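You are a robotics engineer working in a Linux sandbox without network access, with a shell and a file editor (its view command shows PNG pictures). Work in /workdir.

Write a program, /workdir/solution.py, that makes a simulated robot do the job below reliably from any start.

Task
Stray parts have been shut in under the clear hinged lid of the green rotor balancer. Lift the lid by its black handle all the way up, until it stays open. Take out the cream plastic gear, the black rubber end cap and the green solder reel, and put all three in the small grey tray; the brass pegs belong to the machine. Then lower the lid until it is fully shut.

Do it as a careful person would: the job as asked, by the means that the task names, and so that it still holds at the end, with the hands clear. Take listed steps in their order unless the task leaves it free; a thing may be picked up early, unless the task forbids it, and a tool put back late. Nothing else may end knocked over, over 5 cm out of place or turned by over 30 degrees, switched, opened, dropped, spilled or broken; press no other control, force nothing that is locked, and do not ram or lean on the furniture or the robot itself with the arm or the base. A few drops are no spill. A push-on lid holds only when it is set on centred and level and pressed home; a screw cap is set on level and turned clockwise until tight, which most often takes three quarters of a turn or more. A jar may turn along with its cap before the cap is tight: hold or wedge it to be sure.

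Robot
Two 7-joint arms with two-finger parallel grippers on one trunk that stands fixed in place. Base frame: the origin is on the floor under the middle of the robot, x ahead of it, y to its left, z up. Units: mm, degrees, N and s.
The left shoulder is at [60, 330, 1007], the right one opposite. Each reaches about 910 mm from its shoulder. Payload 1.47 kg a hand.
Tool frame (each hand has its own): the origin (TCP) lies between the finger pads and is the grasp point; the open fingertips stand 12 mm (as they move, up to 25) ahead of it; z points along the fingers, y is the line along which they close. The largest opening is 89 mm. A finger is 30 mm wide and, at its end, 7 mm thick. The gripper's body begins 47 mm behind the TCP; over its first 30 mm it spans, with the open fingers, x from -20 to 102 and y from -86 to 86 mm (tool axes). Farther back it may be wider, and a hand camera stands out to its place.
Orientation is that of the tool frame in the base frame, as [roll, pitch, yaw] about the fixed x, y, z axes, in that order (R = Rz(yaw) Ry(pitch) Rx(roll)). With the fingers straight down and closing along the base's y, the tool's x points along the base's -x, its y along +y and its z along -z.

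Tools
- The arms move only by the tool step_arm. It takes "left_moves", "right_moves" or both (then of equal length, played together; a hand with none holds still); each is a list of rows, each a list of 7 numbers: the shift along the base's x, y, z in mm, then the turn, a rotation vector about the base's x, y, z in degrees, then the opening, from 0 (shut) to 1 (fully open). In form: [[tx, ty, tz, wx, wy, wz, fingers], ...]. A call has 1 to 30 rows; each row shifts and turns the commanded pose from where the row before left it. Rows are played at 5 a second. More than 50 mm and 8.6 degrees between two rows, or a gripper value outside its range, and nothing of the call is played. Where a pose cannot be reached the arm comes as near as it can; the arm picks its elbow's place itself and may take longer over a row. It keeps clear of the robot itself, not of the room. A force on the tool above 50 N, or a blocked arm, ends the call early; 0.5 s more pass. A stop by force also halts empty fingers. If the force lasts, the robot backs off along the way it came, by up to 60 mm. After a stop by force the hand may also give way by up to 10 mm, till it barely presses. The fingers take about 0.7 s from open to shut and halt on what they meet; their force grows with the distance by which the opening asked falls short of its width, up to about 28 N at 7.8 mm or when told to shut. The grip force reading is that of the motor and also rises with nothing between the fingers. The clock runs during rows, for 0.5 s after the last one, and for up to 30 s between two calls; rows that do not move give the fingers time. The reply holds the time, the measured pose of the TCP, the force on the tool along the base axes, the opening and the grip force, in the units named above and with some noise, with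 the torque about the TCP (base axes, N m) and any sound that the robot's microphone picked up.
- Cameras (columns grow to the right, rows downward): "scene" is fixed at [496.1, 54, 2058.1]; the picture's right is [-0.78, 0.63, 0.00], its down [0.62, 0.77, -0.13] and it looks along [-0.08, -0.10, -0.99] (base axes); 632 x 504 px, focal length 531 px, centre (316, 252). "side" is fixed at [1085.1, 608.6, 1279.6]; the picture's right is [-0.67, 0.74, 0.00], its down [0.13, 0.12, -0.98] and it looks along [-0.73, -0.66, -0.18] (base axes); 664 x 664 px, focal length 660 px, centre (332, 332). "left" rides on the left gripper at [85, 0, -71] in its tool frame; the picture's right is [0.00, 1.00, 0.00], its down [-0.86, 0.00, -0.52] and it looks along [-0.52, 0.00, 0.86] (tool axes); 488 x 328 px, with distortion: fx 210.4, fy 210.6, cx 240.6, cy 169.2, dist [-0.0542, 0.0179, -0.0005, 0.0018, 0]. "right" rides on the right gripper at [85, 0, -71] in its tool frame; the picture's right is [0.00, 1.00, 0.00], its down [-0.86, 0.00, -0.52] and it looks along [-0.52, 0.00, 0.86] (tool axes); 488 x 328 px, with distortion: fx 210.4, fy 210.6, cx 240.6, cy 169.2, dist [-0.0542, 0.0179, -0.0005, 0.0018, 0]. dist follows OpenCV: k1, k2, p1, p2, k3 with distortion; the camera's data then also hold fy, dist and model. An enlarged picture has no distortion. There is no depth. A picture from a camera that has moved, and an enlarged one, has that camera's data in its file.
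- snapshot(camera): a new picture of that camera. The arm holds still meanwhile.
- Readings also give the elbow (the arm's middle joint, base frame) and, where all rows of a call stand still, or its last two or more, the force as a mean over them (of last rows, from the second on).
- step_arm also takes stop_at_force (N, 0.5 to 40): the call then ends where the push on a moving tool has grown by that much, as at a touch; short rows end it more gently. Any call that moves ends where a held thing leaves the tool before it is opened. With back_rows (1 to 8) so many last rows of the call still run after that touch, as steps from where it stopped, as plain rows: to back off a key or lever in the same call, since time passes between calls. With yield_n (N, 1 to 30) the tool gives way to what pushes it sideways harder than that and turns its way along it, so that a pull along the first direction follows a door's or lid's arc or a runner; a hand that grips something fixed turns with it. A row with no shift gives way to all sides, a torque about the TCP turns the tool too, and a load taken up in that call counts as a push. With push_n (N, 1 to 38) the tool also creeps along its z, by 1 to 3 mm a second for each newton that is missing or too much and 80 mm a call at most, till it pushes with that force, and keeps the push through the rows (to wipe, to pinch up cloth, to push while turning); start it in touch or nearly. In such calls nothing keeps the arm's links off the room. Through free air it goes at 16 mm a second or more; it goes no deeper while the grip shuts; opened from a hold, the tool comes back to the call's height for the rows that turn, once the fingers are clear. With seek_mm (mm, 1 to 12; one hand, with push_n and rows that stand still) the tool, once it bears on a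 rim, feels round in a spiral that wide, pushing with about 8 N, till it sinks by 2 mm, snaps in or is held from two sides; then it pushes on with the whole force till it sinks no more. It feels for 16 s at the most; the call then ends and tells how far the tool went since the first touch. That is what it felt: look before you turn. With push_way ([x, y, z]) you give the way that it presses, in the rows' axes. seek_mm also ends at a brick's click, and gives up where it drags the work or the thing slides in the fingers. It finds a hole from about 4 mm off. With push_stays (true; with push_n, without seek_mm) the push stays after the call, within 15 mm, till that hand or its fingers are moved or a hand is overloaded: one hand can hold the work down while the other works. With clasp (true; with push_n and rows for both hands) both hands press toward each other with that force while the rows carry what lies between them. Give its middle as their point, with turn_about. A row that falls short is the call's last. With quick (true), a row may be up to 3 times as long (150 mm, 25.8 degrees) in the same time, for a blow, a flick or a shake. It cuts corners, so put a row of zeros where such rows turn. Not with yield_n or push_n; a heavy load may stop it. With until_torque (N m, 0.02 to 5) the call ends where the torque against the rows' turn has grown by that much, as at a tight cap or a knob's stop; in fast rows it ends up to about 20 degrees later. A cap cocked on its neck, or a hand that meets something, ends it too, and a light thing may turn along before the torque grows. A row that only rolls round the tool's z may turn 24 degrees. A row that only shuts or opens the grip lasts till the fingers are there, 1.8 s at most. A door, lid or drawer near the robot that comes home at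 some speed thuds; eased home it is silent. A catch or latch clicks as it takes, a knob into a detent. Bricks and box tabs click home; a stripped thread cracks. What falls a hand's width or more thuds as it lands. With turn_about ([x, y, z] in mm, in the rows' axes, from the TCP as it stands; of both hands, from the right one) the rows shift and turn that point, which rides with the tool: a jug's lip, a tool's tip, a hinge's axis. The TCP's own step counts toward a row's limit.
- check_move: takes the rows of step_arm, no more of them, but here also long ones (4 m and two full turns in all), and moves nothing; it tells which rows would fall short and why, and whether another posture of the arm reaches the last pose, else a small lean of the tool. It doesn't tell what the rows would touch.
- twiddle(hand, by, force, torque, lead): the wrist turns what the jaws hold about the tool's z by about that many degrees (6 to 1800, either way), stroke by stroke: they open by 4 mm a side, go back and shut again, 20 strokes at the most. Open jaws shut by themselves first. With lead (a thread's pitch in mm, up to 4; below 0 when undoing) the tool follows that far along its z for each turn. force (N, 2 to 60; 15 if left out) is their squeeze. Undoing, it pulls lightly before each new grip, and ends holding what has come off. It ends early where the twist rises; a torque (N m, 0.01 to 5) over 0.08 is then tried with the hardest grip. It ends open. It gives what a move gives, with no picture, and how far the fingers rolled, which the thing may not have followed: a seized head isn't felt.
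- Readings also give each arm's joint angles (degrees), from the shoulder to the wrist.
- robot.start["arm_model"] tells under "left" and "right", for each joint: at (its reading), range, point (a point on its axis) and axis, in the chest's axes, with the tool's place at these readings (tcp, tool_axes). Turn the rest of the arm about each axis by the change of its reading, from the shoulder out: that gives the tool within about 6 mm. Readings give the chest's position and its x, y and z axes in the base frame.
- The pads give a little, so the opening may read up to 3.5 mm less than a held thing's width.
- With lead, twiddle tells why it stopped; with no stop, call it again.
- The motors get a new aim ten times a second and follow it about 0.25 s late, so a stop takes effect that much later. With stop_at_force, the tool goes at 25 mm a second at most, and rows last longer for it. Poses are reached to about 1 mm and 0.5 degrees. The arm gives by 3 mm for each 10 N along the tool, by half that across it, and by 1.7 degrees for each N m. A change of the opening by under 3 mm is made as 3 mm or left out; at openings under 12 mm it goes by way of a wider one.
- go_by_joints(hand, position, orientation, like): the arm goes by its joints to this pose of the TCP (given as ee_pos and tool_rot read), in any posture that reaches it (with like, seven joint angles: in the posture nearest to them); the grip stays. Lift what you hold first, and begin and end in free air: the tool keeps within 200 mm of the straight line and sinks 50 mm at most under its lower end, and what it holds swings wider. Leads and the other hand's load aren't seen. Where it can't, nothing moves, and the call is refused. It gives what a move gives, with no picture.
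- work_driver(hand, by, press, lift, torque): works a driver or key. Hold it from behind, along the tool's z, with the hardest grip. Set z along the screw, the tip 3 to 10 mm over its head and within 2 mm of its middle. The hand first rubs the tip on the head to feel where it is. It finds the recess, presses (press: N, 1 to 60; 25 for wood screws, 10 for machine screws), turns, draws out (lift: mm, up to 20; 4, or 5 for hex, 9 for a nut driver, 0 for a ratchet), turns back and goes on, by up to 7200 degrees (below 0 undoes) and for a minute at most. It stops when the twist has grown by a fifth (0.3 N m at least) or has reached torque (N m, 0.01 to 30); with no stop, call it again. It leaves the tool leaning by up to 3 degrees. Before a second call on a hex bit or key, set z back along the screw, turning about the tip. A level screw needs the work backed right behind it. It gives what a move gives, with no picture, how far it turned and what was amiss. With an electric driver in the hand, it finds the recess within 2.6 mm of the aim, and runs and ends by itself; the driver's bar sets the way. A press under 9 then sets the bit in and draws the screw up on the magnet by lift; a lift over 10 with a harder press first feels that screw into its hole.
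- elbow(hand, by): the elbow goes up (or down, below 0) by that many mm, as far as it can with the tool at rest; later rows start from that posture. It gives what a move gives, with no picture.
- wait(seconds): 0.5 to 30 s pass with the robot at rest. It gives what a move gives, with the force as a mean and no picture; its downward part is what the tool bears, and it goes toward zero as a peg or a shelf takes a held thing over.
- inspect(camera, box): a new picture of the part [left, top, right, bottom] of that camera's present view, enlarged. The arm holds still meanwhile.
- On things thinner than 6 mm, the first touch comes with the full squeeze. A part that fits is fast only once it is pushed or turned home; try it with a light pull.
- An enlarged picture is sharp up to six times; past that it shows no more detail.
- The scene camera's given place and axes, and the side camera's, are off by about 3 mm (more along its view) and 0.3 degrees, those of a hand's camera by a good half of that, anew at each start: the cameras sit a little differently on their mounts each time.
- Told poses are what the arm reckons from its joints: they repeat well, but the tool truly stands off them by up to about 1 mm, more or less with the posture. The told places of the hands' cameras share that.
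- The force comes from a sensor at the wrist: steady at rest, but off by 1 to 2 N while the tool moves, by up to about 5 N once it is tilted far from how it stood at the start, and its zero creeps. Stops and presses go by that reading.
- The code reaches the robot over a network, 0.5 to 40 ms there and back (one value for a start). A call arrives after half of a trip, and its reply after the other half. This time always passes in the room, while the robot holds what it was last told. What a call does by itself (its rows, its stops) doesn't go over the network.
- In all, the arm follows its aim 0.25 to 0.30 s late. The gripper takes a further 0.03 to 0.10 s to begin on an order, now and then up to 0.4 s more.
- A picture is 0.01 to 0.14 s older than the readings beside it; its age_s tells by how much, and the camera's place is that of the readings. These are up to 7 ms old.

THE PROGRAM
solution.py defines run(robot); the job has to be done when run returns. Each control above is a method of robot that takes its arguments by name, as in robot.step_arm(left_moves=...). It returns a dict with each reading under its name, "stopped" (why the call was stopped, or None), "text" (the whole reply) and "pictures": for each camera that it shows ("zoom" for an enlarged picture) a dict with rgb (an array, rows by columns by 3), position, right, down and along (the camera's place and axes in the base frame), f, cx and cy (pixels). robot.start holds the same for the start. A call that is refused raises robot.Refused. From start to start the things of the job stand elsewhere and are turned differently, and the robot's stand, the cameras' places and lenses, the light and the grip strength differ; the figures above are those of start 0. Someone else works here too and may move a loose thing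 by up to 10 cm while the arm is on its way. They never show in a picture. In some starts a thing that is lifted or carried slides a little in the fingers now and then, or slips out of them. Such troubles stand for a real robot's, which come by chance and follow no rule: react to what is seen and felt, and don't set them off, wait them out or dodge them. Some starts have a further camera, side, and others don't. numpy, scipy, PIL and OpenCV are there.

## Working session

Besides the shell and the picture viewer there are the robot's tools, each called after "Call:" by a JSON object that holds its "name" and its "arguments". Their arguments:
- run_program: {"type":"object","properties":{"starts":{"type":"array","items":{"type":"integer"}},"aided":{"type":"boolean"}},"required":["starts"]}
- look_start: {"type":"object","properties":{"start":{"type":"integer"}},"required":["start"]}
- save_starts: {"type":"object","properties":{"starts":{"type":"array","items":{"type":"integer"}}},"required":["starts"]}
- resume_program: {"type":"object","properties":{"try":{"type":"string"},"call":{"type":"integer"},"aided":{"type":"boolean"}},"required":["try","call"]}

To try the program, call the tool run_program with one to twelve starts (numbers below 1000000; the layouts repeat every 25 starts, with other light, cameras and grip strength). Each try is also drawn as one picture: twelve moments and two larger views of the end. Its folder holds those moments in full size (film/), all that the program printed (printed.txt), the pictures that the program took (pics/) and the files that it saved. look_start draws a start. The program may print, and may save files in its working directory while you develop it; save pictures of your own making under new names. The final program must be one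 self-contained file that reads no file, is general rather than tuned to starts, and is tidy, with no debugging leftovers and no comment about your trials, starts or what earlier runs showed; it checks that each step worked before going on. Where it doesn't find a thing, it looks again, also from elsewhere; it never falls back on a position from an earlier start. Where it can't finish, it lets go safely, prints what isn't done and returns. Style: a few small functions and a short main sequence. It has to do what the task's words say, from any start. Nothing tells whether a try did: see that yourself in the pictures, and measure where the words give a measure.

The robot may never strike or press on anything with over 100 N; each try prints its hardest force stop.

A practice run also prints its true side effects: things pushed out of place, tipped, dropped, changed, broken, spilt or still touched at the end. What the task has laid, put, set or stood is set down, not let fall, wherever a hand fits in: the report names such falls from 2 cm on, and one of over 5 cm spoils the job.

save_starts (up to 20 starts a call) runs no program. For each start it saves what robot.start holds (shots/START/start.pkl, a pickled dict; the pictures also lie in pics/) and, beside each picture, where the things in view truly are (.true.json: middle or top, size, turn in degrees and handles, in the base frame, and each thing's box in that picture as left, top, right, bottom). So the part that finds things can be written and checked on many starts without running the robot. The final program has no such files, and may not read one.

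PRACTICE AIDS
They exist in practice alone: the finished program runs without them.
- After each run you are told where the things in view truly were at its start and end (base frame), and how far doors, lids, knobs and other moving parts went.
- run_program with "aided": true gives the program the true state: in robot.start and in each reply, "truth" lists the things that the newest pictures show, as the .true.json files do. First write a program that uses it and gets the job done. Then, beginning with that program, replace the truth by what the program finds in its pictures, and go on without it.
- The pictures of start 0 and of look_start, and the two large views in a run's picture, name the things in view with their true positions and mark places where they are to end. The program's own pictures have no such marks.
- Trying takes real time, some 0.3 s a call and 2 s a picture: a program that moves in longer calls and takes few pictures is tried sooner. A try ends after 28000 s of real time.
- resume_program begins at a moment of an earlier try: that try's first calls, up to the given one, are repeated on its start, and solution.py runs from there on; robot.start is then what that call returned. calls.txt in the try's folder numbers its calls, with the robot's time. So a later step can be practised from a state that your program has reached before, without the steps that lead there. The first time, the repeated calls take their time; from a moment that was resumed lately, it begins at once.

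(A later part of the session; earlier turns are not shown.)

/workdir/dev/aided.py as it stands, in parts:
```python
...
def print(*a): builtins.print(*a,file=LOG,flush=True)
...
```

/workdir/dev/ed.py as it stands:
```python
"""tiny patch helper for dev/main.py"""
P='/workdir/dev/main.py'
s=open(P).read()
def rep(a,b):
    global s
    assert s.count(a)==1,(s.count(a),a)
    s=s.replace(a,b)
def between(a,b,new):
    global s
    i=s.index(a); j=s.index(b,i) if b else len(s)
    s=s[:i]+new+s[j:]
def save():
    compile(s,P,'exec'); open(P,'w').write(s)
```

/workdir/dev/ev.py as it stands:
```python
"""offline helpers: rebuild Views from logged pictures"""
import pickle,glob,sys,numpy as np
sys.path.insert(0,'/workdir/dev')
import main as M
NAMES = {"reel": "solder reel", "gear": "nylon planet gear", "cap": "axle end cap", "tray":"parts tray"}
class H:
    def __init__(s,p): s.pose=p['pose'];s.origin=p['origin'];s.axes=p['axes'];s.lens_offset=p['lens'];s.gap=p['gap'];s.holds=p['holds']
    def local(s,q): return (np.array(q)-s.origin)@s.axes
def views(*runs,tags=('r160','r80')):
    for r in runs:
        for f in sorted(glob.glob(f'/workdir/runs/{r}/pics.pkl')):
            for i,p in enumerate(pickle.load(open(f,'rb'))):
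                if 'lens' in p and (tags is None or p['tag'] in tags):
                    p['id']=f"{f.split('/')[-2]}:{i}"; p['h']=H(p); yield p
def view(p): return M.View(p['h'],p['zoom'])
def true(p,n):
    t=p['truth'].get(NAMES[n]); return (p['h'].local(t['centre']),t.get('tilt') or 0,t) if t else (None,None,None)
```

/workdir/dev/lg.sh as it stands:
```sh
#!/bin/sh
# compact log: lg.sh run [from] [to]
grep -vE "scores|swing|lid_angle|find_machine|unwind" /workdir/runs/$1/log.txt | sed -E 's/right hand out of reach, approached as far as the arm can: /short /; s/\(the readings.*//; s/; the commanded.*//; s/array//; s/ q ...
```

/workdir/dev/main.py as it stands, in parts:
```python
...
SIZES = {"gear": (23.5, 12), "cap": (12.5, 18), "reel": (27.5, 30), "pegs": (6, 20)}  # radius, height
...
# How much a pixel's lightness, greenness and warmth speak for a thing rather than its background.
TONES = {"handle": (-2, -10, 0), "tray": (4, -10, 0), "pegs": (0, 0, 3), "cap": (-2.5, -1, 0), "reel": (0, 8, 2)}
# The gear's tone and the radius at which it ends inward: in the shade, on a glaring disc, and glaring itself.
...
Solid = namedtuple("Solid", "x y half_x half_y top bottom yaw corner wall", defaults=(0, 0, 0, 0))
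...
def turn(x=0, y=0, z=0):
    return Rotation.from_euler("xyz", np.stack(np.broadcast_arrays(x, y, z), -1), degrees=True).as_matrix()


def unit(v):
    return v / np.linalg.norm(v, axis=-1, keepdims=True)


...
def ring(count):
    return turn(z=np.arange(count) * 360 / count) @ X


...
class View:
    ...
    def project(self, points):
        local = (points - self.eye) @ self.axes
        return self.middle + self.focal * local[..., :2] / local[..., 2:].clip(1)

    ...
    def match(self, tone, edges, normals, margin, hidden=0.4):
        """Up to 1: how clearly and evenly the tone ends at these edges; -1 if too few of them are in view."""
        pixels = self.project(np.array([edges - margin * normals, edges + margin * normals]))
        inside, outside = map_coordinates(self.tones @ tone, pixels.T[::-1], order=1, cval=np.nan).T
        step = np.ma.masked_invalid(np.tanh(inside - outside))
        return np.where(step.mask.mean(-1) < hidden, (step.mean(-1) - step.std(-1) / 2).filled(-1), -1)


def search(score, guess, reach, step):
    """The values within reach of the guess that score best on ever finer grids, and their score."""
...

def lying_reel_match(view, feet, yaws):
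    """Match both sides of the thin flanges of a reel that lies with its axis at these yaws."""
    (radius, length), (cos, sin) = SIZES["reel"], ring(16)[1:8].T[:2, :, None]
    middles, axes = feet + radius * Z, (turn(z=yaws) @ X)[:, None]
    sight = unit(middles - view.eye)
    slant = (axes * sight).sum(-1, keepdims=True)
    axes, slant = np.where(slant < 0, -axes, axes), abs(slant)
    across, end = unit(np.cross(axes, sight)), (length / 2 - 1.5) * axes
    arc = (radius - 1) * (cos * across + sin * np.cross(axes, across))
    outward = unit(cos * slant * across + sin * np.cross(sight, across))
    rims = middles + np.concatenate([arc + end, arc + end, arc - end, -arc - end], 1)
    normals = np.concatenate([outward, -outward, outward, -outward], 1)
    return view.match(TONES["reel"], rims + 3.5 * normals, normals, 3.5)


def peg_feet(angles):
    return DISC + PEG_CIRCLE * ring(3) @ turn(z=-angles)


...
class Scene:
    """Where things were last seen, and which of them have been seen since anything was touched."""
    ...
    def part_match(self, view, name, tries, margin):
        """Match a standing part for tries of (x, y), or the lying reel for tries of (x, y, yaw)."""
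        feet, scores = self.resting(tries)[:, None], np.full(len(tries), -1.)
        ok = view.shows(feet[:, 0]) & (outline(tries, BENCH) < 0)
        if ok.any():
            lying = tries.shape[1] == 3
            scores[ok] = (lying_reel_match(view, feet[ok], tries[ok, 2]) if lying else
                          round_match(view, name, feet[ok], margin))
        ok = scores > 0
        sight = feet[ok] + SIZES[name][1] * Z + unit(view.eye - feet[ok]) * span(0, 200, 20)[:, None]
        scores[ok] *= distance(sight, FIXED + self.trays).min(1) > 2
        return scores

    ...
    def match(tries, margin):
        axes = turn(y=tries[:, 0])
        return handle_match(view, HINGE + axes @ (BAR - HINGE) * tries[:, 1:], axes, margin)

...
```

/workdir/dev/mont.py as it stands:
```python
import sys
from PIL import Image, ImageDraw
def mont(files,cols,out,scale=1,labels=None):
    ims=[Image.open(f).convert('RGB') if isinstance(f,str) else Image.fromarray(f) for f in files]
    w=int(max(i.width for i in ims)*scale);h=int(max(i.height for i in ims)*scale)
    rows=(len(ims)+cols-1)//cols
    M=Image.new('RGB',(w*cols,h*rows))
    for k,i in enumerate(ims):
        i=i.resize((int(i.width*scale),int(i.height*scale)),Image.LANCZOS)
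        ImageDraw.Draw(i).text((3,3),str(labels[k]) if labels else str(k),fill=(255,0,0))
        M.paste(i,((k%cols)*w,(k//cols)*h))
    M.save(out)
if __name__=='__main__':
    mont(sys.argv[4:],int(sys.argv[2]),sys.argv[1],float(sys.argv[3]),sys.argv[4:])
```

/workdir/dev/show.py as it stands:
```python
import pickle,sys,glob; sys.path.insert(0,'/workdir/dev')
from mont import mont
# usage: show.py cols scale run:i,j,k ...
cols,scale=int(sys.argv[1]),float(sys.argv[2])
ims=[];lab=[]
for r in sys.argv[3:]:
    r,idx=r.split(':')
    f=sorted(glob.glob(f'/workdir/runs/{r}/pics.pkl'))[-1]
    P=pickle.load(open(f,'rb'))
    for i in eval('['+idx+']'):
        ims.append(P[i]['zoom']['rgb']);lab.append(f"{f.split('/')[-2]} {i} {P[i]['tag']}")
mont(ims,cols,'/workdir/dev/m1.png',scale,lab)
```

```bash
cd /workdir; sh dev/lg.sh 015_start61; ls runs/015_start61 runs/015_start61/film; cat runs/015_start61/printed.txt
```

```text
 pic 7 #52 at [218 0 66.] [0.05, 0.48, 1.0, 0.99, 0.9, 0.26] gear [312 -18 66.] err 1 cap [220 -72 66.] err 1 reel [139 9 66.] err 2
 pic 8 #56 at [ 80 330 0] [0.89, -1.0, 0.27, 0.4, 0.11, 0.21] tray [148 312 0.] err 0
 pic 9 #59 at [312 -18 66.] [0.07, -1.0, 1.0, 0.4, 0.08, 0.18] gear [311 -20 66.] err 1
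touch_down [35] -> -1.1 #64 t 100.5 p [308 -21 91.] gap 62.6
pick ['gear'] -> True true (([312., -19., 72.]), 0) hdg 16 #66 t 103.3 p [308 -21 96.] gap 47.6
 DROP 68 at [174.2 183.5 140.2] []
put ['gear'] true (([182., 116., 72.]), 180) hdg 25 #69 t 113.0 p [174 184 140.] gap 0.0
 pic 10 #72 at [174 184 0.] [0.78, -1.0, 0.95, 0.13, 0.19, 0.15] tray [148 312 0.] err 1 gear [181 117 66.] err 1
 pic 11 #75 at [181 117 66.] [0.17, -1.0, 1.0, -1.0, 0.12, 0.16] gear [181 116 66.] err 1
touch_down [35] -> -1.2 #79 t 130.7 p [179 112 91.] gap 62.6
pick ['gear'] -> True true (([182., 116., 72.]), 180) hdg 48 #81 t 133.2 p [179 112 97.] gap 47.2
 DROP 83 at [157.4 184.9 140.2] []
put ['gear'] true (([173., 226., 20.]), 45) hdg 45 #84 t 139.7 p [157 185 140.] gap 0.0
 pic 12 #87 at [157 185 0.] [0.79, -1.0, 0.7, 0.34, 0.32, 0.16] tray [147 313 0.] err 1 gear [176 230 0.] err 5
 pic 13 #90 at [176 230 0.] [-1.0, -1.0, -0.02, 0.25, 0.13, 0.12]
 pic 14 #93 at [176 230 0.] [0.82, -1.0, 1.0, 0.33, 0.14, 0.16] tray [147 313 0.] err 1 gear [177 228 0.] err 4
touch_down [60] -> -1.0 #97 t 163.6 p [178 227 24.] gap 62.6
pick ['gear'] -> True true (([177., 227., 19.]), 42) hdg 112 #99 t 166.1 p [178 226 30.] gap 46.9
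 pic 15 #102 at [147 313 0.] [0.16, -1.0]
 pic 16 #106 at [147 313 0.] [0.84, -1.0, 0.35, 0.24, 0.13, 0.3] tray [147 313 0.] err 1
touch_down [60] -> 0.6 #110 t 189.2 p [ 91 302 34.] gap 44.8
put ['gear'] true (([ 86., 296., 10.]), 0) hdg 39 #113 t 193.9 p [ 91 301 95.] gap 54.2
 pic 17 #117 at [ 91 301 4.] [0.87, -1.0, 0.89, 0.39, 0.15, 0.2] tray [148 313 0.] err 1 gear [ 86 298 4.] err 2
 pic 18 #120 at [220 -72 66.] [0.18, 0.9, 0.29, 0.99, 0.99] cap [219 -72 66.] err 1 reel [226 -11 66.] err 1
 pic 19 #123 at [219 -72 66.] [-0.09, 0.0, 0.2, 0.64, 1.0] cap [219 -71 66.] err 2 reel [226 -12 66.] err 1
touch_down [35] -> -1.3 #128 t 219.9 p [219 -75 95.] gap 40.9
pick ['cap'] -> True true (([219., -72., 78.]), 0) hdg 88 #130 t 222.5 p [219 -76 98.] gap 17.8
 DROP 132 at [161.3 177.3 144.5] []
 ! 134 ['stopped in row 13 (right hand): the held thing left the tool
put ['cap'] true (([146., 263., 17.]), 90) hdg -27 #135 t 238.4 p [120 262 90.] gap 0.0
 pic 20 #140 at [120 262 4.] [0.84, -1.0, 0.91, 0.97, 0.12, 0.13] tray [148 313 0.] err 2 gear [ 86 300 4.] err 4 cap [148 263 4.] err 2
 pic 21 #143 at [226 -12 66.] [0.05, 0.8, 0.23, 0.22, 0.99] reel [226 -11 66.] err 1
 pic 22 #146 at [226 -11 66.] [-1.0, -0.0, 0.23, 0.29, 0.98] reel [225 -12 66.] err 1
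touch_down [35] -> -1.6 #150 t 263.6 p [222 -14 89.] gap 70.7
pick ['reel'] -> True true (([226., -12., 81.]), 0) hdg 24 #152 t 266.9 p [221 -14 96.] gap 55.6
 DROP 154 at [148.1 228 124.2] []
put ['reel'] true (([226., 227., 15.]), 0) hdg 44 #155 t 276.1 p [148 228 124.] gap 0.0
 pic 23 #160 at [148 228 0.] [0.86, -1.0, 0.66, 0.33, 0.79, 0.47] tray [148 313 0.] err 1 gear [ 85 298 4.] err 2 reel [226 229 0.] err 2
 pic 24 #163 at [226 229 0.] [-1.0, -1.0, 0.28, 0.74, 0.88, 0.25] cap [146 263 4.] err 1 reel [226 227 0.] err 0
touch_down [60] -> 1.6 #167 t 296.7 p [226 225 28.] gap 70.7
pick ['reel'] -> True true (([225., 227., 15.]), 0) hdg 88 #169 t 299.2 p [225 225 35.] gap 54.9
 DROP 171 at [225.3 225 79.5] []
put ['reel'] true (([225., 227., 15.]), 0) hdg 88 #172 t 303.7 p [225 225 79.] gap 0.0
 pic 25 #176 at [225 225 0.] [0.83, -1.0, 0.78, 0.27, 0.67, 0.29] tray [147 314 0.] err 1 gear [ 84 298 4.] err 3 reel [224 228 0.] err 2
 pic 26 #179 at [224 228 0.] [0.14, -1.0, 0.24, 0.74, 0.9, 0.3] cap [146 263 4.] err 1 reel [224 227 0.] err 1
touch_down [60] -> 1.4 #183 t 325.2 p [223 225 28.] gap 70.7
pick ['reel'] -> True true (([223., 227., 15.]), 0) hdg 88 #185 t 327.9 p [224 225 34.] gap 53.9
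 DROP 187 at [169.5 262.8 94 ] []
put ['reel'] true (([148., 328., 19.]), 180) hdg 66 #188 t 334.2 p [169 263 94.] gap 0.0
 pic 27 #192 at [169 263 4.] [0.8, -1.0, 0.98, 0.32, 0.99] tray [147 313 0.] err 1 gear [ 84 300 4.] err 4 reel [147 330 4.] err 2
 pic 28 #196 at [146 263 4.] [0.8, -1.0, 0.97, 0.37, 0.99] tray [147 314 0.] err 1 gear [ 85 300 4.] err 4 reel [147 330 4.] err 2
 pic 29 #199 at [218 0 66.] [0.03, 0.81, 0.34, 0.12, -1.0, 0.1]
 pic 30 #202 at [ 80 330 0.] [0.89, -1.0, 0.96, 0.97, 1.0] tray [148 314 0.] err 1 gear [ 86 298 4.] err 2 cap [102 238 4.] err 1 reel [148 329 4.] err 1
runs/015_start61:
calls.txt
film
film.png
log.txt
pics
pics.pkl
printed.txt
solution.py

runs/015_start61/film:
00_0s.png
01_25s.png
02_42s.png
03_65s.png
04_96s.png
05_119s.png
06_149s.png
07_182s.png
08_232s.png
09_288s.png
10_340s.png
11_408s.png
```

```bash
cd /workdir; sh dev/lg.sh 015_start58; python3 dev/show.py 3 0.6 015_start61:20,27,30 015_start58:-1,-2,-3
```

```text
 pic 7 #52 at [218 0 66.] [0.16, 0.8, 1.0, 0.99, 0.99] gear [199 92 66.] err 2 cap [247 -88 66.] err 2 reel [253 -7 66.] err 1
 pic 8 #56 at [ 80 330 0] [0.87, -1.0, 0.25, 0.32, 0.22, 0.17] tray [ 40 354 0.] err 1
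 pic 9 #59 at [199 92 66.] [0.09, -1.0, 1.0, 0.31, 0.15, 0.31] gear [199 90 66.] err 1
touch_down [35] -> -1.7 #64 t 98.2 p [196 89 91.] gap 62.9
pick ['gear'] -> True true (([200., 91., 73.]), 0) hdg 24 #66 t 100.9 p [195 89 96.] gap 46.8
 DROP 68 at [ 61.7 284.8 90 ] []
put ['gear'] true (([ 59., 220., 7.]), 180) hdg -1 #69 t 110.5 p [ 62 285 90.] gap 0.0
 pic 10 #74 at [ 62 285 4.] [0.81, -1.0, 1.0, 0.24, 0.09, 0.14] tray [ 40 355 0.] err 1 gear [ 60 220 0.] err 1
 pic 11 #78 at [ 60 220 0.] [-0.07, -1.0, 0.72, 0.29, 0.15, 0.25] gear [ 60 220 0.] err 1
touch_down [60] -> -1.1 #83 t 138.9 p [ 60 224 25.] gap 63.7
pick ['gear'] -> True true (([ 61., 220., 7.]), 180) hdg -80 #85 t 141.6 p [ 60 223 30.] gap 44.5
 DROP 87 at [ 27.9 312.8 90.6] []
put ['gear'] true (([ 47., 360., 11.]), 0) hdg -35 #88 t 148.5 p [ 28 313 91.] gap 0.0
 pic 12 #92 at [ 28 313 4.] [0.85, -1.0, 1.0, 0.37, 0.07, 0.16] tray [ 40 355 0.] err 1 gear [ 47 361 4.] err 1
 pic 13 #96 at [247 -88 66.] [0.13, 0.83, 0.3, 0.99, 0.99] cap [247 -87 66.] err 1 reel [253 -6 66.] err 2
 pic 14 #99 at [247 -87 66.] [0.13, -1.0, 0.26, 1.0, 0.96] cap [246 -88 66.] err 1 reel [251 -6 66.] err 1
touch_down [35] -> -0.9 #104 t 176.5 p [243 -88 94.] gap 41.6
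pick ['cap'] -> True true (([247., -88., 79.]), 0) hdg 8 #106 t 179.0 p [243 -88 98.] gap 18.5
 DROP 108 at [204.6 -17.8 140.7] []
put ['cap'] true (([225., -67., 79.]), 180) hdg 12 #109 t 185.9 p [205 -18 141.] gap 0.0
 pic 15 #112 at [205 -18 66.] [0.09, 0.85, 0.24, 0.97, 1.0] cap [229 -68 66.] err 4 reel [254 -6 66.] err 2
 pic 16 #115 at [ 40 355 0.] [0.87, -1.0, 0.99, 0.33, -1.0, 0.18] tray [ 40 354 0.] err 0 gear [ 47 360 4.] err 0
 pic 17 #119 at [229 -68 66.] [0.05, -1.0, 0.07, 0.76, -1.0, 0.46] cap [226 -70 66.] err 3
touch_down [35] -> -1.5 #123 t 210.8 p [225 -74 94.] gap 40.8
pick ['cap'] -> True true (([227., -68., 79.]), 180) hdg 72 #125 t 213.3 p [225 -74 98.] gap 17.9
 DROP 127 at [181.1 16 107 ] []
touch_down [60] -> 8.4 #133 t 237.2 p [-10 334 44.] gap 18.7
put ['cap'] true (([-12., 331., 17.]), 180) hdg 70 #136 t 241.9 p [-10 334 106.] gap 28.9
 pic 18 #140 at [-10 334 4.] [0.87, -1.0, 1.0, 0.93, 0.11, 0.19] tray [ 41 355 0.] err 2 gear [ 48 361 4.] err 2 cap [-10 334 4.] err 3
 pic 19 #143 at [254 -6 66.] [0.08, 0.79, 0.37, 0.36, 0.99] reel [253 -6 66.] err 1
 pic 20 #146 at [253 -6 66.] [-1.0, -0.0, 0.25, 0.34, 0.97] reel [252 -7 66.] err 0
touch_down [35] -> -1.6 #151 t 264.9 p [249 -8 89.] gap 70.7
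pick ['reel'] -> True true (([253., -8., 82.]), 0) hdg 16 #153 t 267.4 p [249 -9 95.] gap 55.6
 DROP 155 at [152 141.9 139.1] []
put ['reel'] true (([155., 131., 76.]), 23) hdg 5 #156 t 275.4 p [152 142 139.] gap 0.0
 pic 21 #160 at [152 142 50.] [0.15, 0.95, 1.0, 0.42, 0.4, 0.48] gear [ 44 364 4.] err 5
 pic 22 #163 at [218 0 66.] [0.14, 0.76, 0.25, 0.38, 0.92, 0.51] reel [154 140 50.] err 9
 pic 23 #166 at [ 41 355 0.] [0.88, -1.0, 1.0, 0.9, -1.0, 0.25] tray [ 40 354 0.] err 0 gear [ 47 361 4.] err 1 cap [-12 333 4.] err 2
 pic 24 #169 at [154 140 50.] [0.07, -1.0, 0.27, 0.16, 0.17, 0.34]
 pic 25 #172 at [154 140 50.] [-1.0, 0.93, 0.99, 0.21, 0.42, 0.48] gear [ 45 363 4.] err 4
 pic 26 #175 at [218 0 66.] [0.13, 0.8, 0.3, 0.31, 0.9, 0.55] reel [155 140 50.] err 9
touch_down [35] -> -1.5 #179 t 312.7 p [154 139 72.] gap 64.5
pick ['reel'] -> True true (([156., 133., 78.]), 29) hdg 96 #181 t 315.7 p [155 140 77.] gap 53.6
 DROP 183 at [138.4 162.5 136.5] []
put ['reel'] true (([94., 84., 78.]), 90) hdg 85 #184 t 320.5 p [138 163 137.] gap 0.0
 pic 27 #188 at [138 163 50.] [-1.0, 0.96, 1.0, 0.34, 0.16, 0.95] gear [ 45 363 4.] err 4 reel [93 83 50.] err 1
 pic 28 #191 at [ 40 354 0.] [0.9, -1.0, 1.0, 0.92, -1.0, 0.21] tray [ 40 354 0.] err 0 gear [ 47 361 4.] err 1 cap [-13 332 4.] err 1
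 pic 29 #194 at [93 83 50.] [0.09, -1.0, 0.16, 0.38, 0.11, 0.86] reel [96 86 50.] err 3
touch_down [35] -> -1.1 #199 t 347.3 p [90 93 73.] gap 70.7
pick ['reel'] -> True true (([97., 86., 78.]), 90) hdg -42 #201 t 349.8 p [90 93 79.] gap 55.6
 DROP 203 at [ 66.8 224 130.1] ['heard: thud']
put ['reel'] true (([127., 226., 28.]), 90) hdg 42 #204 t 356.6 p [ 67 224 130.] gap 0.0
 pic 30 #209 at [ 67 224 0.] [0.77, -1.0, 1.0, 0.38, 0.16, 0.88] tray [ 40 360 0.] err 3 gear [ 47 366 4.] err 3 reel [129 228 0.] err 3
 pic 31 #212 at [129 228 0.] [-0.05, -1.0, 0.16, 0.33, 0.06, 0.96] reel [127 225 0.] err 1
touch_down [60] -> -1.3 #216 t 377.1 p [128 229 26.] gap 39.5
pick ['reel'] -> True true (([127., 226., 28.]), 90) hdg 61 #218 t 379.6 p [128 229 29.] gap 29.9
 pic 32 #221 at [ 40 360 0.] [0.59, -1.0, 1.0, 0.82] tray [ 44 357 0.] err 2 gear [ 47 362 4.] err 1 cap [ -8 332 4.] err 1
touch_down [60] -> 0.9 #225 t 395.1 p [ -3 389 34.] gap 29.9
put ['reel'] true (([ -1., 389., 32.]), 90) hdg 10 #228 t 399.8 p [ -3 389 95.] gap 39.3
 pic 33 #232 at [ -3 389 4.] [0.9, -1.0, 1.0, 0.78, 0.18, 0.86] tray [ 42 358 0.] err 0 gear [ 48 363 4.] err 1 cap [ -8 333 4.] err 1 reel [ -1 389 4.] err 0
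```

View /workdir/dev/m1.png

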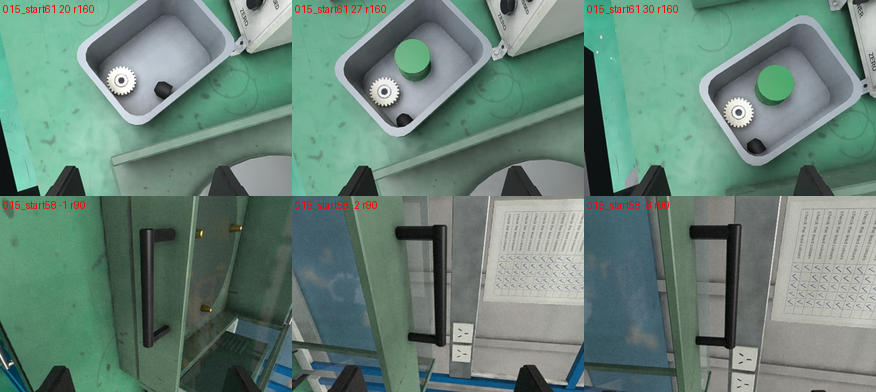

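```bash
cd /workdir; sh dev/lg.sh 015_start50 | head -50; sed -n 90,110p runs/015_start50/calls.txt | cut -c1-260
```

```text
 pic 6 #43 at [218 0 66.] [0.06, 0.77, 1.0, 0.99, 0.72, 0.15] gear [236 18 66.] err 4 cap [272 -80 66.] err 1 reel [196 -65 66.] err 1
 pic 7 #47 at [ 80 330 0] [0.8, -1.0, 0.2, -1.0, 0.11, 0.2] tray [188 331 0.] err 4
 pic 8 #51 at [236 18 66.] [0.06, -0.01, 1.0, -1.0, 0.01, 0.54] gear [234 17 66.] err 1
touch_down [35] -> -1.0 #55 t 86.5 p [230 16 91.] gap 62.8
pick ['gear'] -> True true (([233., 17., 72.]), 0) hdg 16 #57 t 89.0 p [230 16 96.] gap 46.7
 DROP 59 at [218.1 52.7 106.2] []
put ['gear'] true (([224., 39., 72.]), 0) hdg 30 #60 t 94.9 p [218 53 106.] gap 0.0
 pic 9 #64 at [218 53 66.] [0.11, 0.59, 1.0, 0.99, 0.75, 0.3] gear [226 40 66.] err 3 cap [272 -80 66.] err 1 reel [196 -66 66.] err 1
 pic 10 #67 at [188 331 0.] [0.88, -1.0, 0.39, 0.26, 0.19, 0.35] tray [186 332 0.] err 3
 pic 11 #70 at [226 40 66.] [0.08, -0.0, 1.0, 0.39, 0.03, 0.22] gear [226 40 66.] err 2
touch_down [35] -> -0.7 #74 t 120.0 p [223 39 91.] gap 62.8
pick ['gear'] -> True true (([225., 38., 72.]), 0) hdg 16 #76 t 122.7 p [223 38 96.] gap 44.4
 DROP 78 at [199.3 298 121.2] []
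put ['gear'] true (([198., 283., 11.]), 1) hdg 119 #79 t 133.2 p [199 298 121.] gap 0.0
 pic 12 #84 at [199 298 4.] [0.84, -1.0, 1.0, 0.25, 0.19, 0.22] tray [186 332 0.] err 3 gear [199 285 4.] err 2
 pic 13 #87 at [272 -80 66.] [0.18, 0.97, 0.18, 1.0, 0.98] cap [271 -79 66.] err 1 reel [196 -64 66.] err 2
 pic 14 #90 at [271 -79 66.] [0.03, -1.0, 0.31, 1.0, 0.04, 0.47] cap [271 -79 66.] err 1
touch_down [35] -> -1.5 #94 t 158.4 p [267 -80 94.] gap 41.2
pick ['cap'] -> True true (([271., -80., 78.]), 0) hdg 8 #96 t 160.9 p [267 -80 97.] gap 17.9
 DROP 98 at [243.9 -14.1 111.5] []
 ! 100 ['stopped in row 5 (right hand): the force on the tool passed its limit at 50 N 
 ! 102 ['stopped in row 4 (right hand): the force on the tool passed its limit at 50 N 
put ['cap'] true (([248., 19., 78.]), 0) hdg 22 #103 t 174.8 p [235 19 115.] gap 0.0
 pic 15 #107 at [235 19 66.] [0.1, 0.96, 0.8, 0.99, 0.98] gear [199 291 4.] err 8 cap [249 20 66.] err 1 reel [244 73 66.] err 3
 pic 16 #110 at [186 332 0.] [0.86, -1.0, 1.0, 0.31, 0.19, 0.33] tray [186 331 0.] err 2 gear [199 284 4.] err 1
 pic 17 #113 at [249 20 66.] [0.07, -0.0, 0.3, 1.0, 0.81, 0.37] cap [249 19 66.] err 1 reel [244 70 66.] err 1
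touch_down [35] -> -0.9 #117 t 200.1 p [251 15 94.] gap 41.6
pick ['cap'] -> True true (([250., 19., 78.]), 0) hdg 96 #119 t 202.6 p [251 15 98.] gap 18.4
 DROP 121 at [246.1 24.3 140.4] []
put ['cap'] true (([274., 28., 79.]), 90) hdg 95 #122 t 208.5 p [246 24 140.] gap 0.0
 pic 18 #125 at [246 24 66.] [0.09, 0.96, 0.76, 1.0, 0.99] gear [198 289 4.] err 6 cap [276 29 66.] err 2 reel [244 72 66.] err 3
 pic 19 #128 at [186 331 0.] [0.84, -1.0, 1.0, 0.23, 0.18, 0.34] tray [186 331 0.] err 3 gear [198 284 4.] err 1
 pic 20 #131 at [276 29 66.] [-0.02, -1.0, 0.15, 0.99, 0.97] cap [276 26 66.] err 3 reel [244 71 66.] err 1
touch_down [35] -> -1.5 #135 t 232.9 p [278 22 94.] gap 41.2
pick ['cap'] -> True true (([277., 28., 79.]), 90) hdg 112 #137 t 235.6 p [278 22 97.] gap 21.2
 DROP 139 at [256.3 54.8 140.2] []
put ['cap'] true (([334., 25., 79.]), 90) hdg 106 #140 t 242.0 p [256 55 140.] gap 0.0
 pic 21 #143 at [256 55 66.] [0.11, 0.89, 1.0, 0.96, 0.99] gear [197 290 4.] err 7 cap [348 27 50.] err 14 reel [244 72 66.] err 2
 pic 22 #146 at [186 331 0.] [0.84, -1.0, 1.0, 0.31, 0.17, 0.33] tray [186 331 0.] err 3 gear [199 284 4.] err 2
 pic 23 #149 at [348 27 50.] [0.04, -1.0, 0.39, 0.78, 0.02, 0.16] cap [334 26 66.] err 1
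pick ['cap'] -> False true (([334., 25., 79.]), 90) hdg 8 #149 t 254.2 p [312 17 161.] gap 88.8
 pic 24 #152 at [334 26 66.] [0.04, -1.0, 0.22, 0.72, 0.06, 0.36] cap [335 26 66.] err 1
touch_down [35] -> -1.9 #156 t 269.2 p [330 24 94.] gap 41.6
pick ['cap'] -> True true (([334., 26., 79.]), 90) hdg 16 #158 t 271.9 p [330 24 98.] gap 21.2
 pic 25 #162 at [186 331 0.] [0.53, -1.0, 0.25] tray [184 332 0.] err 4
touch_down [60] -> 1.5 #166 t 294.9 p [216 325 37.] gap 20.7
put ['cap'] true (([217., 328., 18.]), 91) hdg 63 #169 t 299.5 p [216 325 98.] gap 30.8
 pic 26 #174 at [216 325 4.] [0.88, -1.0, 1.0, 0.97, 0.2, 0.26] tray [186 331 0.] err 2 gear [198 284 4.] err 1 cap [220 331 4.] err 4
 pic 27 #178 at [244 72 66.] [0.13, 0.91, 1.0, 0.91, 0.98] gear [198 290 4.] err 7 cap [220 337 4.] err 9 reel [244 72 66.] err 2
 pic 28 #181 at [244 72 66.] [0.07, -0.02, 0.21, 0.18, 0.99] reel [243 71 66.] err 1
90 146.9 s inspect
91 150.2 s step_arm
92 154.7 s step_arm
93 157.4 s step_arm
94 158.4 s wait
95 159.6 s step_arm
96 160.9 s step_arm
97 164.8 s step_arm
98 165.7 s step_arm
99 166.7 s wait
100 169.9 s step_arm
101 170.9 s wait
102 173.8 s step_arm
103 174.8 s wait
104 176.4 s step_arm
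105 178.1 s step_arm
106 178.1 s snapshot
107 178.1 s inspect
108 181.9 s step_arm
109 181.9 s snapshot
110 181.9 s inspect
```

```bash
cd /workdir; cat > solution.py <<'E'
def run(robot):
    for cam in ("scene", "right"):
        r = robot.snapshot(camera=cam)
        print(cam, [(t["name"], t.get("centre")) for t in r.get("truth", []) if any(w in t["name"] for w in ("reel", "cap", "gear"))])
E
```

```text
(no output)
```

Call:
{"name": "resume_program", "arguments": {"try": "015_start50", "call": 96, "aided": true}}

```text
start 50: the program ran to its end; ended at 161 s after 2 calls; force stops 0; side effects: cap is still touched; gear was dropped, not set down; nylon planet gear was let fall 8 cm into its place; picture: runs/016_start50/film.png
truly, at the start (base frame, mm): rotor balancer guard middle [580.0, -180.0, 983.0], turned to -0.0 degrees (shut 0.0, open 95.0); nylon planet gear middle [626.0, -162.0, 872.0], turned 164.0 degrees; parts tray middle [576.0, 151.0, 826.0], turned -52.0 degrees; axle end cap middle [664.0, -258.0, 878.0], turned 106.0 degrees; solder reel middle [589.0, -244.0, 881.0], turned -166.0 degrees; gauss meter probe arm middle [667.0, 450.0, 1096.0], turned to 75.0 degrees (shut 0.0, open 75.0); rotor balancer power switch middle [478.0, -429.0, 870.0], turned to -0.0 degrees (shut 0.0, open 90.0); rotor balancer start button middle [483.0, -505.0, 870.0], slid to -0.0 (shut 0.0, open 4.0)
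truly, at the end (base frame, mm): rotor balancer guard middle [814.0, -180.0, 1264.0], turned to 95.0 degrees (shut 0.0, open 95.0); nylon planet gear middle [589.0, 105.0, 811.0], turned -96.0 degrees; parts tray middle [576.0, 151.0, 826.0], turned -52.0 degrees; axle end cap middle [664.0, -258.0, 878.0], turned 106.0 degrees; solder reel middle [656.0, -188.0, 881.0], turned -167.0 degrees; rotor balancer spindle middle [610.0, -180.0, 860.0], turned to -0.1 degrees (shut 0.0, open 360.0); rotor balancer power switch middle [478.0, -429.0, 870.0], turned to -0.0 degrees (shut 0.0, open 90.0); rotor bench rules drawer middle [473.0, -261.0, 686.0], slid to 0.0 (shut 0.0, open 332.0); rotor balancer start button middle [483.0, -505.0, 870.0], slid to -0.0 (shut 0.0, open 4.0); rotor balancer stop button middle [483.0, -576.0, 870.0], slid to -0.0 (shut 0.0, open 4.0); gauss meter zero button middle [683.0, 151.0, 870.0], slid to -0.0 (shut 0.0, open 4.0); magnetiser fire button middle [463.0, 661.0, 955.0], slid to -0.0 (shut 0.0, open 4.0); magnetiser charge button middle [463.0, 727.0, 955.0], slid to -0.0 (shut 0.0, open 4.0)
truly, parts that move: rotor balancer guard turns from 0 (shut) to 95 (open) degrees: -0 at the start, -0 to 95 on the way, 95 at the end; gauss meter probe arm turns from 0 (shut) to 75 (open) degrees: 75 at the start, 75 to 75 on the way, 75 at the end; rotor balancer power switch turns from 0 (shut) to 90 (open) degrees: -0 at the start, -0 to -0 on the way, -0 at the end; rotor balancer start button slides from 0 (shut) to 4 (open) mm: -0 at the start, -0 to -0 on the way, -0 at the end; magnetiser fire button slides from 0 (shut) to 4 (open) mm: -0 at the start, -0 to -0 on the way, -0 at the end; magnetiser charge button slides from 0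 (shut) to 4 (open) mm: -0 at the start, -0 to -0 on the way, -0 at the end; rotor balancer spindle turns from 0 (shut) to 360 (open) degrees: 0 at the start, -0.2 to 0 on the way, -0.1 at the end; rotor bench rules drawer slides from 0 (shut) to 332 (open) mm: 0 at the start, 0 to 0 on the way, 0 at the end
scene [('nylon planet gear', [589.0, 105.0, 811.0]), ('axle end cap', [664.0, -258.0, 878.0]), ('solder reel', [656.0, -188.0, 881.0])]
right [('nylon planet gear', [589.0, 105.0, 811.0]), ('axle end cap', [664.0, -258.0, 878.0]), ('solder reel', [656.0, -188.0, 881.0])]
```

```bash
cd /workdir; python3 - <<'E'
import re,glob,numpy as np,collections
D=collections.defaultdict(list)
for f in glob.glob('runs/01[1-5]_*/log.txt'):
    if 'start56' in f: continue
    for l in open(f):
        m=re.search(r'^(\w+).* q (\[.*\])',l)
        if m: D[m.group(1)].append(eval(m.group(2)))
for k,v in D.items():
    v=np.array(v); print(k,len(v)); print('  min',v.min(0)); print('  med',np.median(v,0).astype(int)); print('  max',v.max(0))
E
grep -E "unwind|pic |TROUBLE|DROP" runs/015_start56/log.txt | sed -E 's/\. / /g; s/ +/ /g' | cut -c1-200 | head -50
```

```text
find_machine 15
  min [ 42 -76  -9 146 -58  38 -27]
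  med [ 51 -42  -1 158 -54  52 -10]
  max [ 66 -27  16 172 -27  57   7]
swing 121
  min [ -94  -60  -79   26 -130   -4 -102]
  med [ 27  12 -11  76 -59  24 -26]
  max [156  42 125 179  23  76  37]
lid_angle 77
  min [-119  -79 -104   52 -112   13  -74]
  med [ 35   2  -8  72 -48  38 -44]
  max [171  34 140 181   1  85  23]
touch_down 160
  min [   3  -84 -129   48 -113   24 -110]
  med [ 64  17 -22  84 -12  61  10]
  max [176  64  35 127  34  96 129]
pick 112
  min [-121  -83 -128   49 -114   18 -110]
  med [33 10 -7 92 -3 44  2]
  max [176  60 150 125  39  96 128]
set_down 21
  min [ 42  14 -30  59 -20  37 -79]
  med [63 37 -8 75  2 50  6]
  max [ 84  46  15 109  26  72  80]
put 43
  min [  11  -81  -92   44  -96   29 -100]
  med [47 30 -6 85 -5 64 10]
  max [169  59  42 116  23  84  95]
 pic 7 #52 at [218 0 66.] [0.09, 0.95, 1.0, 0.96, 1.0] gear [133 8 66.] err 1 cap [197 -94 66.] err 0 reel [269 -9 66.] err 2
 pic 8 #56 at [ 80 330 0] [0.84, -1.0, 0.2, 0.24, 0.14, 0.15] tray [ 1 403 0.] err 2
 pic 9 #59 at [133 8 66.] [0.09, -0.05, 1.0, 0.53, 0.08, 0.18] gear [133 8 66.] err 0
 unwind 60 [56, -8, -29] -> [30, -7, -5, 129, 15, 41, -41] []
 DROP 68 at [ 53.9 206.4 140.2] []
 pic 10 #72 at [ 54 206 0.] [-1.0, -1.0, 0.18, 0.21, 0.18, 0.21]
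 pic 11 #75 at [218 0 66.] [0.12, 0.94, 0.17, 0.99, 1.0] cap [197 -94 66.] err 0 reel [269 -9 66.] err 2
 pic 12 #78 at [ 80 330 0.] [0.85, -1.0, 0.24, 0.25, 0.19, 0.15] tray [ 1 404 0.] err 2
 pic 13 #81 at [50 0 50.] [0.08, 0.52, 0.13, 0.87, 0.07, 0.57] cap [200 -95 66.] err 3 reel [255 -11 66.] err 12
 pic 14 #84 at [ 30 200 0.] [0.23, -1.0, 0.2, 0.11, 0.14, 0.17]
 pic 15 #87 at [200 250 0.] [-1.0, -1.0, 0.41, 0.34, 0.09, 0.17]
 pic 16 #90 at [ 40 450 0.] [0.79, -1.0, 0.19, 0.32, 0.18, 0.11] tray [ 2 402 0.] err 1
 pic 17 #93 at [ -20 -100 0.] [0.17, -1.0, 0.19, 0.3, 0.12, 0.12]
 pic 18 #96 at [ 54 206 0.] [0.67, -1.0, 0.23, 0.18, 0.14, 0.15] tray [ 1 406 0.] err 4
 pic 19 #100 at [218 0 66.] [0.13, 0.72, 0.32, 0.81, 0.85, 0.6] cap [197 -95 66.] err 1 reel [270 -9 66.] err 3
 pic 20 #104 at [ 80 330 0.] [0.6, -1.0, 0.23, 0.14, 0.24, 0.18] tray [ 2 406 0.] err 4
 unwind 105 [59, 0, -21] -> [59, 0, -21, 135, 92, 33, -120] []
 pic 21 #108 at [50 0 50.] [0.08, 0.33, 0.28, 0.62, 0.77, 0.35] cap [199 -93 66.] err 2 reel [274 -8 66.] err 7
 unwind 109 [4, -67, -24] -> [-2, -64, -18, 173, 44, 57, -92] []
 pic 22 #112 at [ 30 200 0.] [-1.0, -1.0, -0.44, 0.31, 0.16, 0.12]
 pic 23 #115 at [200 250 0.] [0.26, -1.0, 0.23, 0.16, 0.13, 0.16]
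 pic 24 #118 at [ 40 450 0.] [0.68, -1.0, 0.12, 0.31, 0.26, 0.21] tray [ 2 403 0.] err 2
 pic 25 #122 at [ -20 -100 0.] [0.07, -1.0, 0.26, -1.0, 0.05, 0.15]
 unwind 124 [164, -25, -93] -> [22, 10, 18, 64, 173, -81, -172] []
 pic 26 #127 at [ 54 206 0.] [0.2, -1.0, 0.35, 0.31, 0.07, 0.2]
 unwind 129 [-16, 30, 95] -> [19, 11, 21, 63, 172, -82, -172] []
 pic 27 #132 at [218 0 66.] [0.06, 0.85, 0.22, 0.95, 1.0] cap [197 -95 66.] err 1 reel [269 -10 66.] err 2
 unwind 134 [-15, 33, 98] -> [17, 11, 24, 63, 172, -82, -171] []
 pic 28 #138 at [ 80 330 0.] [0.84, -1.0, 0.1, 0.28, 0.11, 0.17] tray [ 2 404 0.] err 2
 unwind 140 [-16, 33, 98] -> [8, 12, 38, 63, 167, -82, -168] []
 pic 29 #143 at [50 0 50.] [0.11, 0.59, 0.29, 0.87, 0.07, 0.41] cap [199 -94 66.] err 2
 unwind 145 [-15, 28, 90] -> [24, 11, 15, 63, 174, -82, -173] []
 pic 30 #148 at [ 30 200 0.] [0.25, -1.0, 0.47, 0.25, 0.06, 0.14]
 unwind 150 [-16, 29, 92] -> [21, 11, 19, 63, 173, -82, -172] []
 pic 31 #154 at [200 250 0.] [0.27, -1.0, 0.39, 0.17, 0.08, 0.12]
 unwind 156 [-15, 32, 97] -> [-2, 15, 53, 64, 161, -83, -165] []
 pic 32 #160 at [ 40 450 0.] [0.88, -1.0, 0.05, 0.33, 0.03, 0.15] tray [ 3 404 0.] err 2
 unwind 162 [-10, 19, 70] -> [23, 11, 16, 63, 174, -82, -172] []
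 pic 33 #165 at [ -20 -100 0.] [0.11, -1.0, 0.29, 0.16, 0.14, 0.11]
 unwind 167 [-15, 32, 97] -> [18, 11, 23, 63, 172, -82, -171] []
 pic 34 #170 at [199 -94 66.] [-0.01, -0.01, 0.16, 1.0, 0.03, 0.18] cap [196 -94 66.] err 1
 unwind 172 [-7, 17, 64] -> [25, 11, 14, 62, 174, -82, -173] []
 DROP 180 at [136.7 24.8 128.8] []
 unwind 184 [-8, 18, 65] -> [24, 11, 14, 63, 174, -82, -174] []
 pic 35 #187 at [137 25 66.] [0.22, 0.93, 0.21, 1.0, 1.0] cap [156 8 66.] err 1 reel [270 -9 66.] err 3
 unwind 189 [-16, 31, 96] -> [20, 11, 21, 64, 172, -81, -172] []
 pic 36 #192 at [ 3 404 0.] [0.8, -1.0, 0.36, 0.29, 0.1, 0.11] tray [ 2 404 0.] err 2
 unwind 194 [-15, 32, 98] -> [18, 11, 23, 63, 171, -82, -171] []
 pic 37 #197 at [156 8 66.] [0.03, -0.0, 0.19, 1.0, -0.01, 0.21] cap [155 8 66.] err 0
 DROP 205 at [ 96 135.3 139.1] []
```

```bash
cd /workdir; python3 dev/show.py 3 0.75 015_start56:10,12,14,15,18,30
```

```text
(no output)
```

View /workdir/dev/m1.png

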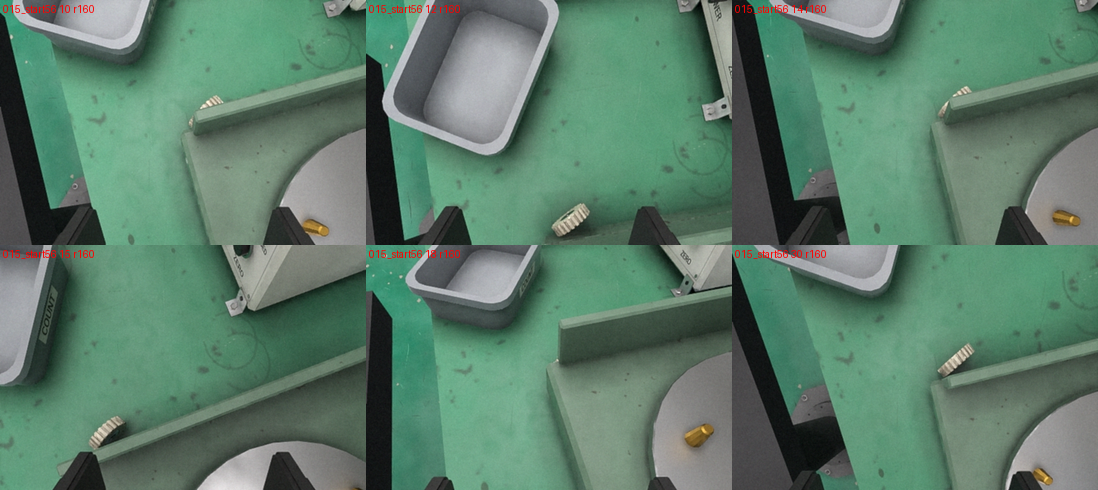

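```bash
cd /workdir/dev; cp main.py main_v2.py; python3 - <<'E'
from ed import *
between('def lying_reel_match','def peg_feet','''def lying_match(view, thing, feet, yaws):
    """Match the gear's silhouette, or both sides of the reel's thin flanges, with the axis level at these yaws."""
    (radius, length), (cos, sin) = SIZES[thing], ring(16)[1:8].T[:2, :, None]
    middles, axes = feet + radius * Z, (turn(z=yaws) @ X)[:, None]
    sight = unit(middles - view.eye)
    slant = (axes * sight).sum(-1, keepdims=True)
    axes, slant = np.where(slant < 0, -axes, axes), abs(slant)
    across, end = unit(np.cross(axes, sight)), (length / 2 - 1.5) * axes
    arc = (radius - 1) * (cos * across + sin * np.cross(axes, across))
    outward = unit(cos * slant * across + sin * np.cross(sight, across))
    if thing == "gear":
        rims, normals = [arc + end, (radius - 3) * across + cos * end], [outward, across.repeat(7, 1)]
    else:
        rims, normals = [arc + end, arc - end], [outward, outward]
    rims, normals = np.concatenate(rims, 1), np.concatenate(normals, 1)
    if thing == "gear":
        rims, normals = np.concatenate([rims, -rims], 1), np.concatenate([normals, -normals], 1)
        return view.match(TONES[thing], middles + rims + 3.5 * normals, normals, 3.5)
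    rims = middles + np.concatenate([arc + end, arc + end, arc - end, -arc - end], 1)
    normals = np.concatenate([outward, -outward, outward, -outward], 1)
    return view.match(TONES[thing], rims + 3.5 * normals, normals, 3.5)


''')
rep('"reel": (0, 8, 2)}','"reel": (0, 8, 2), "gear": (8, 0, 42)}')
rep('lying_reel_match(view, feet[ok], tries[ok, 2])','lying_match(view, name, feet[ok], tries[ok, 2])')
save()
E
cat > test_edge.py <<'E'
import sys,functools,time
from ev import *
from multiprocessing import Pool
tones=eval(sys.argv[3])
def job(p):
    v=view(p); sc=M.Scene(); spot=p['target']
    t,_,tt=true(p,'tray')
    if t is not None: sc.trays=[M.Solid(t[0],t[1],*M.TRAY_HALF,M.TRAY_RIM,yaw=tt.get('turn',tt.get('yaw',0)),corner=30,wall=14)]
    m=functools.partial(sc.part_match,v,'gear')
    up,su=M.search(m,spot[:2],[280,280],[5,5])
    g,tilt,_=true(p,'gear'); out=[]
    for tone in tones:
        M.TONES['gear']=tone
        pl,s=M.search(m,spot*[1,1,0],[280,280,84],[5,5,12])
        out.append((round(s,2),pl.round().astype(int).tolist(),None if g is None else round(np.linalg.norm((pl-g)[:2]))))
    return p['id'],tilt,round(su,2),out
if __name__=='__main__':
    P=list(views(sys.argv[2]))[::int(sys.argv[1])]
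    with Pool() as pool: R=pool.map(job,P,1)
    pickle.dump(R,open('edge.pkl','wb'))
    print(len(R))
    for k in range(len(tones)):
        print('tone',tones[k])
        print(' on edge:',[(i.split(':')[1],su,o[k][0],o[k][2]) for i,t,su,o in R if t and 70<t<110 and o[k][2]<15])
        F=sorted([(o[k][0],i,su,o[k][1],o[k][2]) for i,t,su,o in R if su<0.57 and not(t and 70<t<110 and o[k][2]<15)],reverse=True)
        for f in F[:6]: print('  false',f)
E
nproc; python3 -c "
from ev import *
p=next(views('015_start56'));print(p['truth']['parts tray'])"; time python3 test_edge.py 1 015_start56 "[(8,0,42),(4,-10,10),(2,0,12)]"
```

```text
2
{'name': 'parts tray', 'centre': [391.0, 322.0, 825.0], 'size': [190.0, 140.0, 50.0], 'yaw': 58.0, 'tilt': 0, 'foot_top_z': [800.0, 850.0]}
141
tone (8, 0, 42)
 on edge: [('12', np.float64(0.24), np.float64(1.0), 2), ('26', np.float64(0.35), np.float64(1.0), 2), ('28', np.float64(0.1), np.float64(1.0), 3), ('30', np.float64(0.47), np.float64(1.0), 3), ('31', np.float64(0.39), np.float64(0.76), 8), ('32', np.float64(0.05), np.float64(1.0), 3), ('93', np.float64(0.13), np.float64(1.0), 0), ('96', np.float64(0.39), np.float64(0.78), 7), ('107', np.float64(0.19), np.float64(1.0), 2), ('109', np.float64(0.3), np.float64(1.0), 2), ('111', np.float64(0.39), np.float64(1.0), 3), ('113', np.float64(0.26), np.float64(1.0), 2)]
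  false (np.float64(1.0), '015_start56:87', np.float64(0.32), [-100, 289, 3], 201)
  false (np.float64(1.0), '015_start56:84', np.float64(0.33), [-100, 288, 4], 201)
  false (np.float64(1.0), '015_start56:78', np.float64(0.29), [-100, 288, 8], 201)
  false (np.float64(1.0), '015_start56:75', np.float64(0.08), [-100, 288, 9], 200)
  false (np.float64(1.0), '015_start56:72', np.float64(0.34), [-100, 289, 4], 201)
  false (np.float64(1.0), '015_start56:69', np.float64(0.49), [-100, 289, 6], 201)
tone (4, -10, 10)
 on edge: [('12', np.float64(0.24), np.float64(1.0), 1), ('26', np.float64(0.35), np.float64(1.0), 2), ('28', np.float64(0.1), np.float64(1.0), 3), ('30', np.float64(0.47), np.float64(1.0), 2), ('31', np.float64(0.39), np.float64(0.59), 7), ('32', np.float64(0.05), np.float64(1.0), 3), ('93', np.float64(0.13), np.float64(1.0), 0), ('96', np.float64(0.39), np.float64(0.68), 6), ('107', np.float64(0.19), np.float64(1.0), 2), ('109', np.float64(0.3), np.float64(1.0), 2), ('111', np.float64(0.39), np.float64(1.0), 3), ('112', np.float64(0.45), np.float64(0.63), 7), ('113', np.float64(0.26), np.float64(1.0), 2)]
  false (np.float64(0.97), '015_start56:75', np.float64(0.08), [-100, 288, 8], 200)
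  false (np.float64(0.97), '015_start56:51', np.float64(0.19), [-100, 288, 7], 201)
  false (np.float64(0.96), '015_start56:87', np.float64(0.32), [-100, 289, 3], 201)
  false (np.float64(0.96), '015_start56:84', np.float64(0.33), [-100, 288, 3], 201)
  false (np.float64(0.96), '015_start56:81', np.float64(0.31), [-100, 288, 4], 201)
  false (np.float64(0.96), '015_start56:78', np.float64(0.29), [-100, 288, 7], 201)
tone (2, 0, 12)
 on edge: [('12', np.float64(0.24), np.float64(1.0), 1), ('15', np.float64(0.41), np.float64(0.51), 4), ('26', np.float64(0.35), np.float64(1.0), 2), ('28', np.float64(0.1), np.float64(1.0), 2), ('30', np.float64(0.47), np.float64(1.0), 2), ('31', np.float64(0.39), np.float64(0.55), 8), ('32', np.float64(0.05), np.float64(1.0), 3), ('93', np.float64(0.13), np.float64(1.0), 1), ('96', np.float64(0.39), np.float64(0.62), 6), ('107', np.float64(0.19), np.float64(1.0), 2), ('109', np.float64(0.3), np.float64(1.0), 2), ('111', np.float64(0.39), np.float64(1.0), 2), ('112', np.float64(0.45), np.float64(0.59), 7), ('113', np.float64(0.26), np.float64(1.0), 2)]
  false (np.float64(0.87), '015_start56:51', np.float64(0.19), [-100, 288, 7], 201)
  false (np.float64(0.85), '015_start56:78', np.float64(0.29), [-100, 288, 7], 201)
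  false (np.float64(0.85), '015_start56:69', np.float64(0.49), [-100, 288, 6], 201)
  false (np.float64(0.84), '015_start56:75', np.float64(0.08), [-100, 288, 6], 200)
  false (np.float64(0.84), '015_start56:72', np.float64(0.34), [-100, 289, 4], 201)
  false (np.float64(0.84), '015_start56:48', np.float64(0.32), [-100, 289, 2], 201)
real	2m8.174s
user	3m42.127s
sys	0m31.175s
```

```bash
cd /workdir/dev; python3 - <<'E'
from ev import *
import cv2
from mont import mont
P={p['id']:p for p in views('015_start56')}
R=pickle.load(open('edge.pkl','rb'))
ims=[]
for i in (75,51,87):
    p=P[f'015_start56:{i}']; v=view(p); im=p['zoom']['rgb'].copy()
    c=v.project(np.array([-100,288,23.])); cv2.circle(im,tuple(int(x) for x in c),40,(255,0,0),1); ims.append(im)
mont(ims,3,'m1.png',0.75,['75','51','87'])
for k in range(3):
    F=sorted([(float(o[k][0]),i.split(':')[1],o[k][1],o[k][2]) for i,t,su,o in R if su<0.57 and o[k][2]>15 and o[k][1][0]>-90],reverse=True)
    print(F[:8])
E
```

```text
[(0.98, '92', [265, -12, -76], 280), (0.98, '62', [267, -12, -76], 282), (0.98, '41', [283, 34, 55], 261), (0.98, '38', [274, 39, -6], 252), (0.98, '22', [121, 38, -71], 165), (0.98, '131', [267, -12, -80], 282), (0.98, '103', [120, 38, -68], 165), (0.97, '73', [267, -10, -80], 280)]
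[(0.91, '92', [264, -12, -74], 280), (0.91, '77', [267, -12, -79], 282), (0.91, '131', [267, -12, -77], 282), (0.91, '128', [267, -10, -65], 280), (0.89, '89', [267, -10, -62], 280), (0.89, '88', [265, -11, -71], 280), (0.89, '74', [267, -12, -71], 282), (0.89, '62', [267, -12, -73], 282)]
[(0.8, '92', [264, -12, -73], 279), (0.79, '89', [267, -10, -64], 280), (0.79, '77', [266, -10, -65], 280), (0.79, '65', [267, -10, -67], 280), (0.79, '18', [110, 36, -73], 164), (0.79, '128', [267, -10, -66], 280), (0.78, '74', [266, -11, -63], 280), (0.78, '131', [266, -10, -67], 280)]
```

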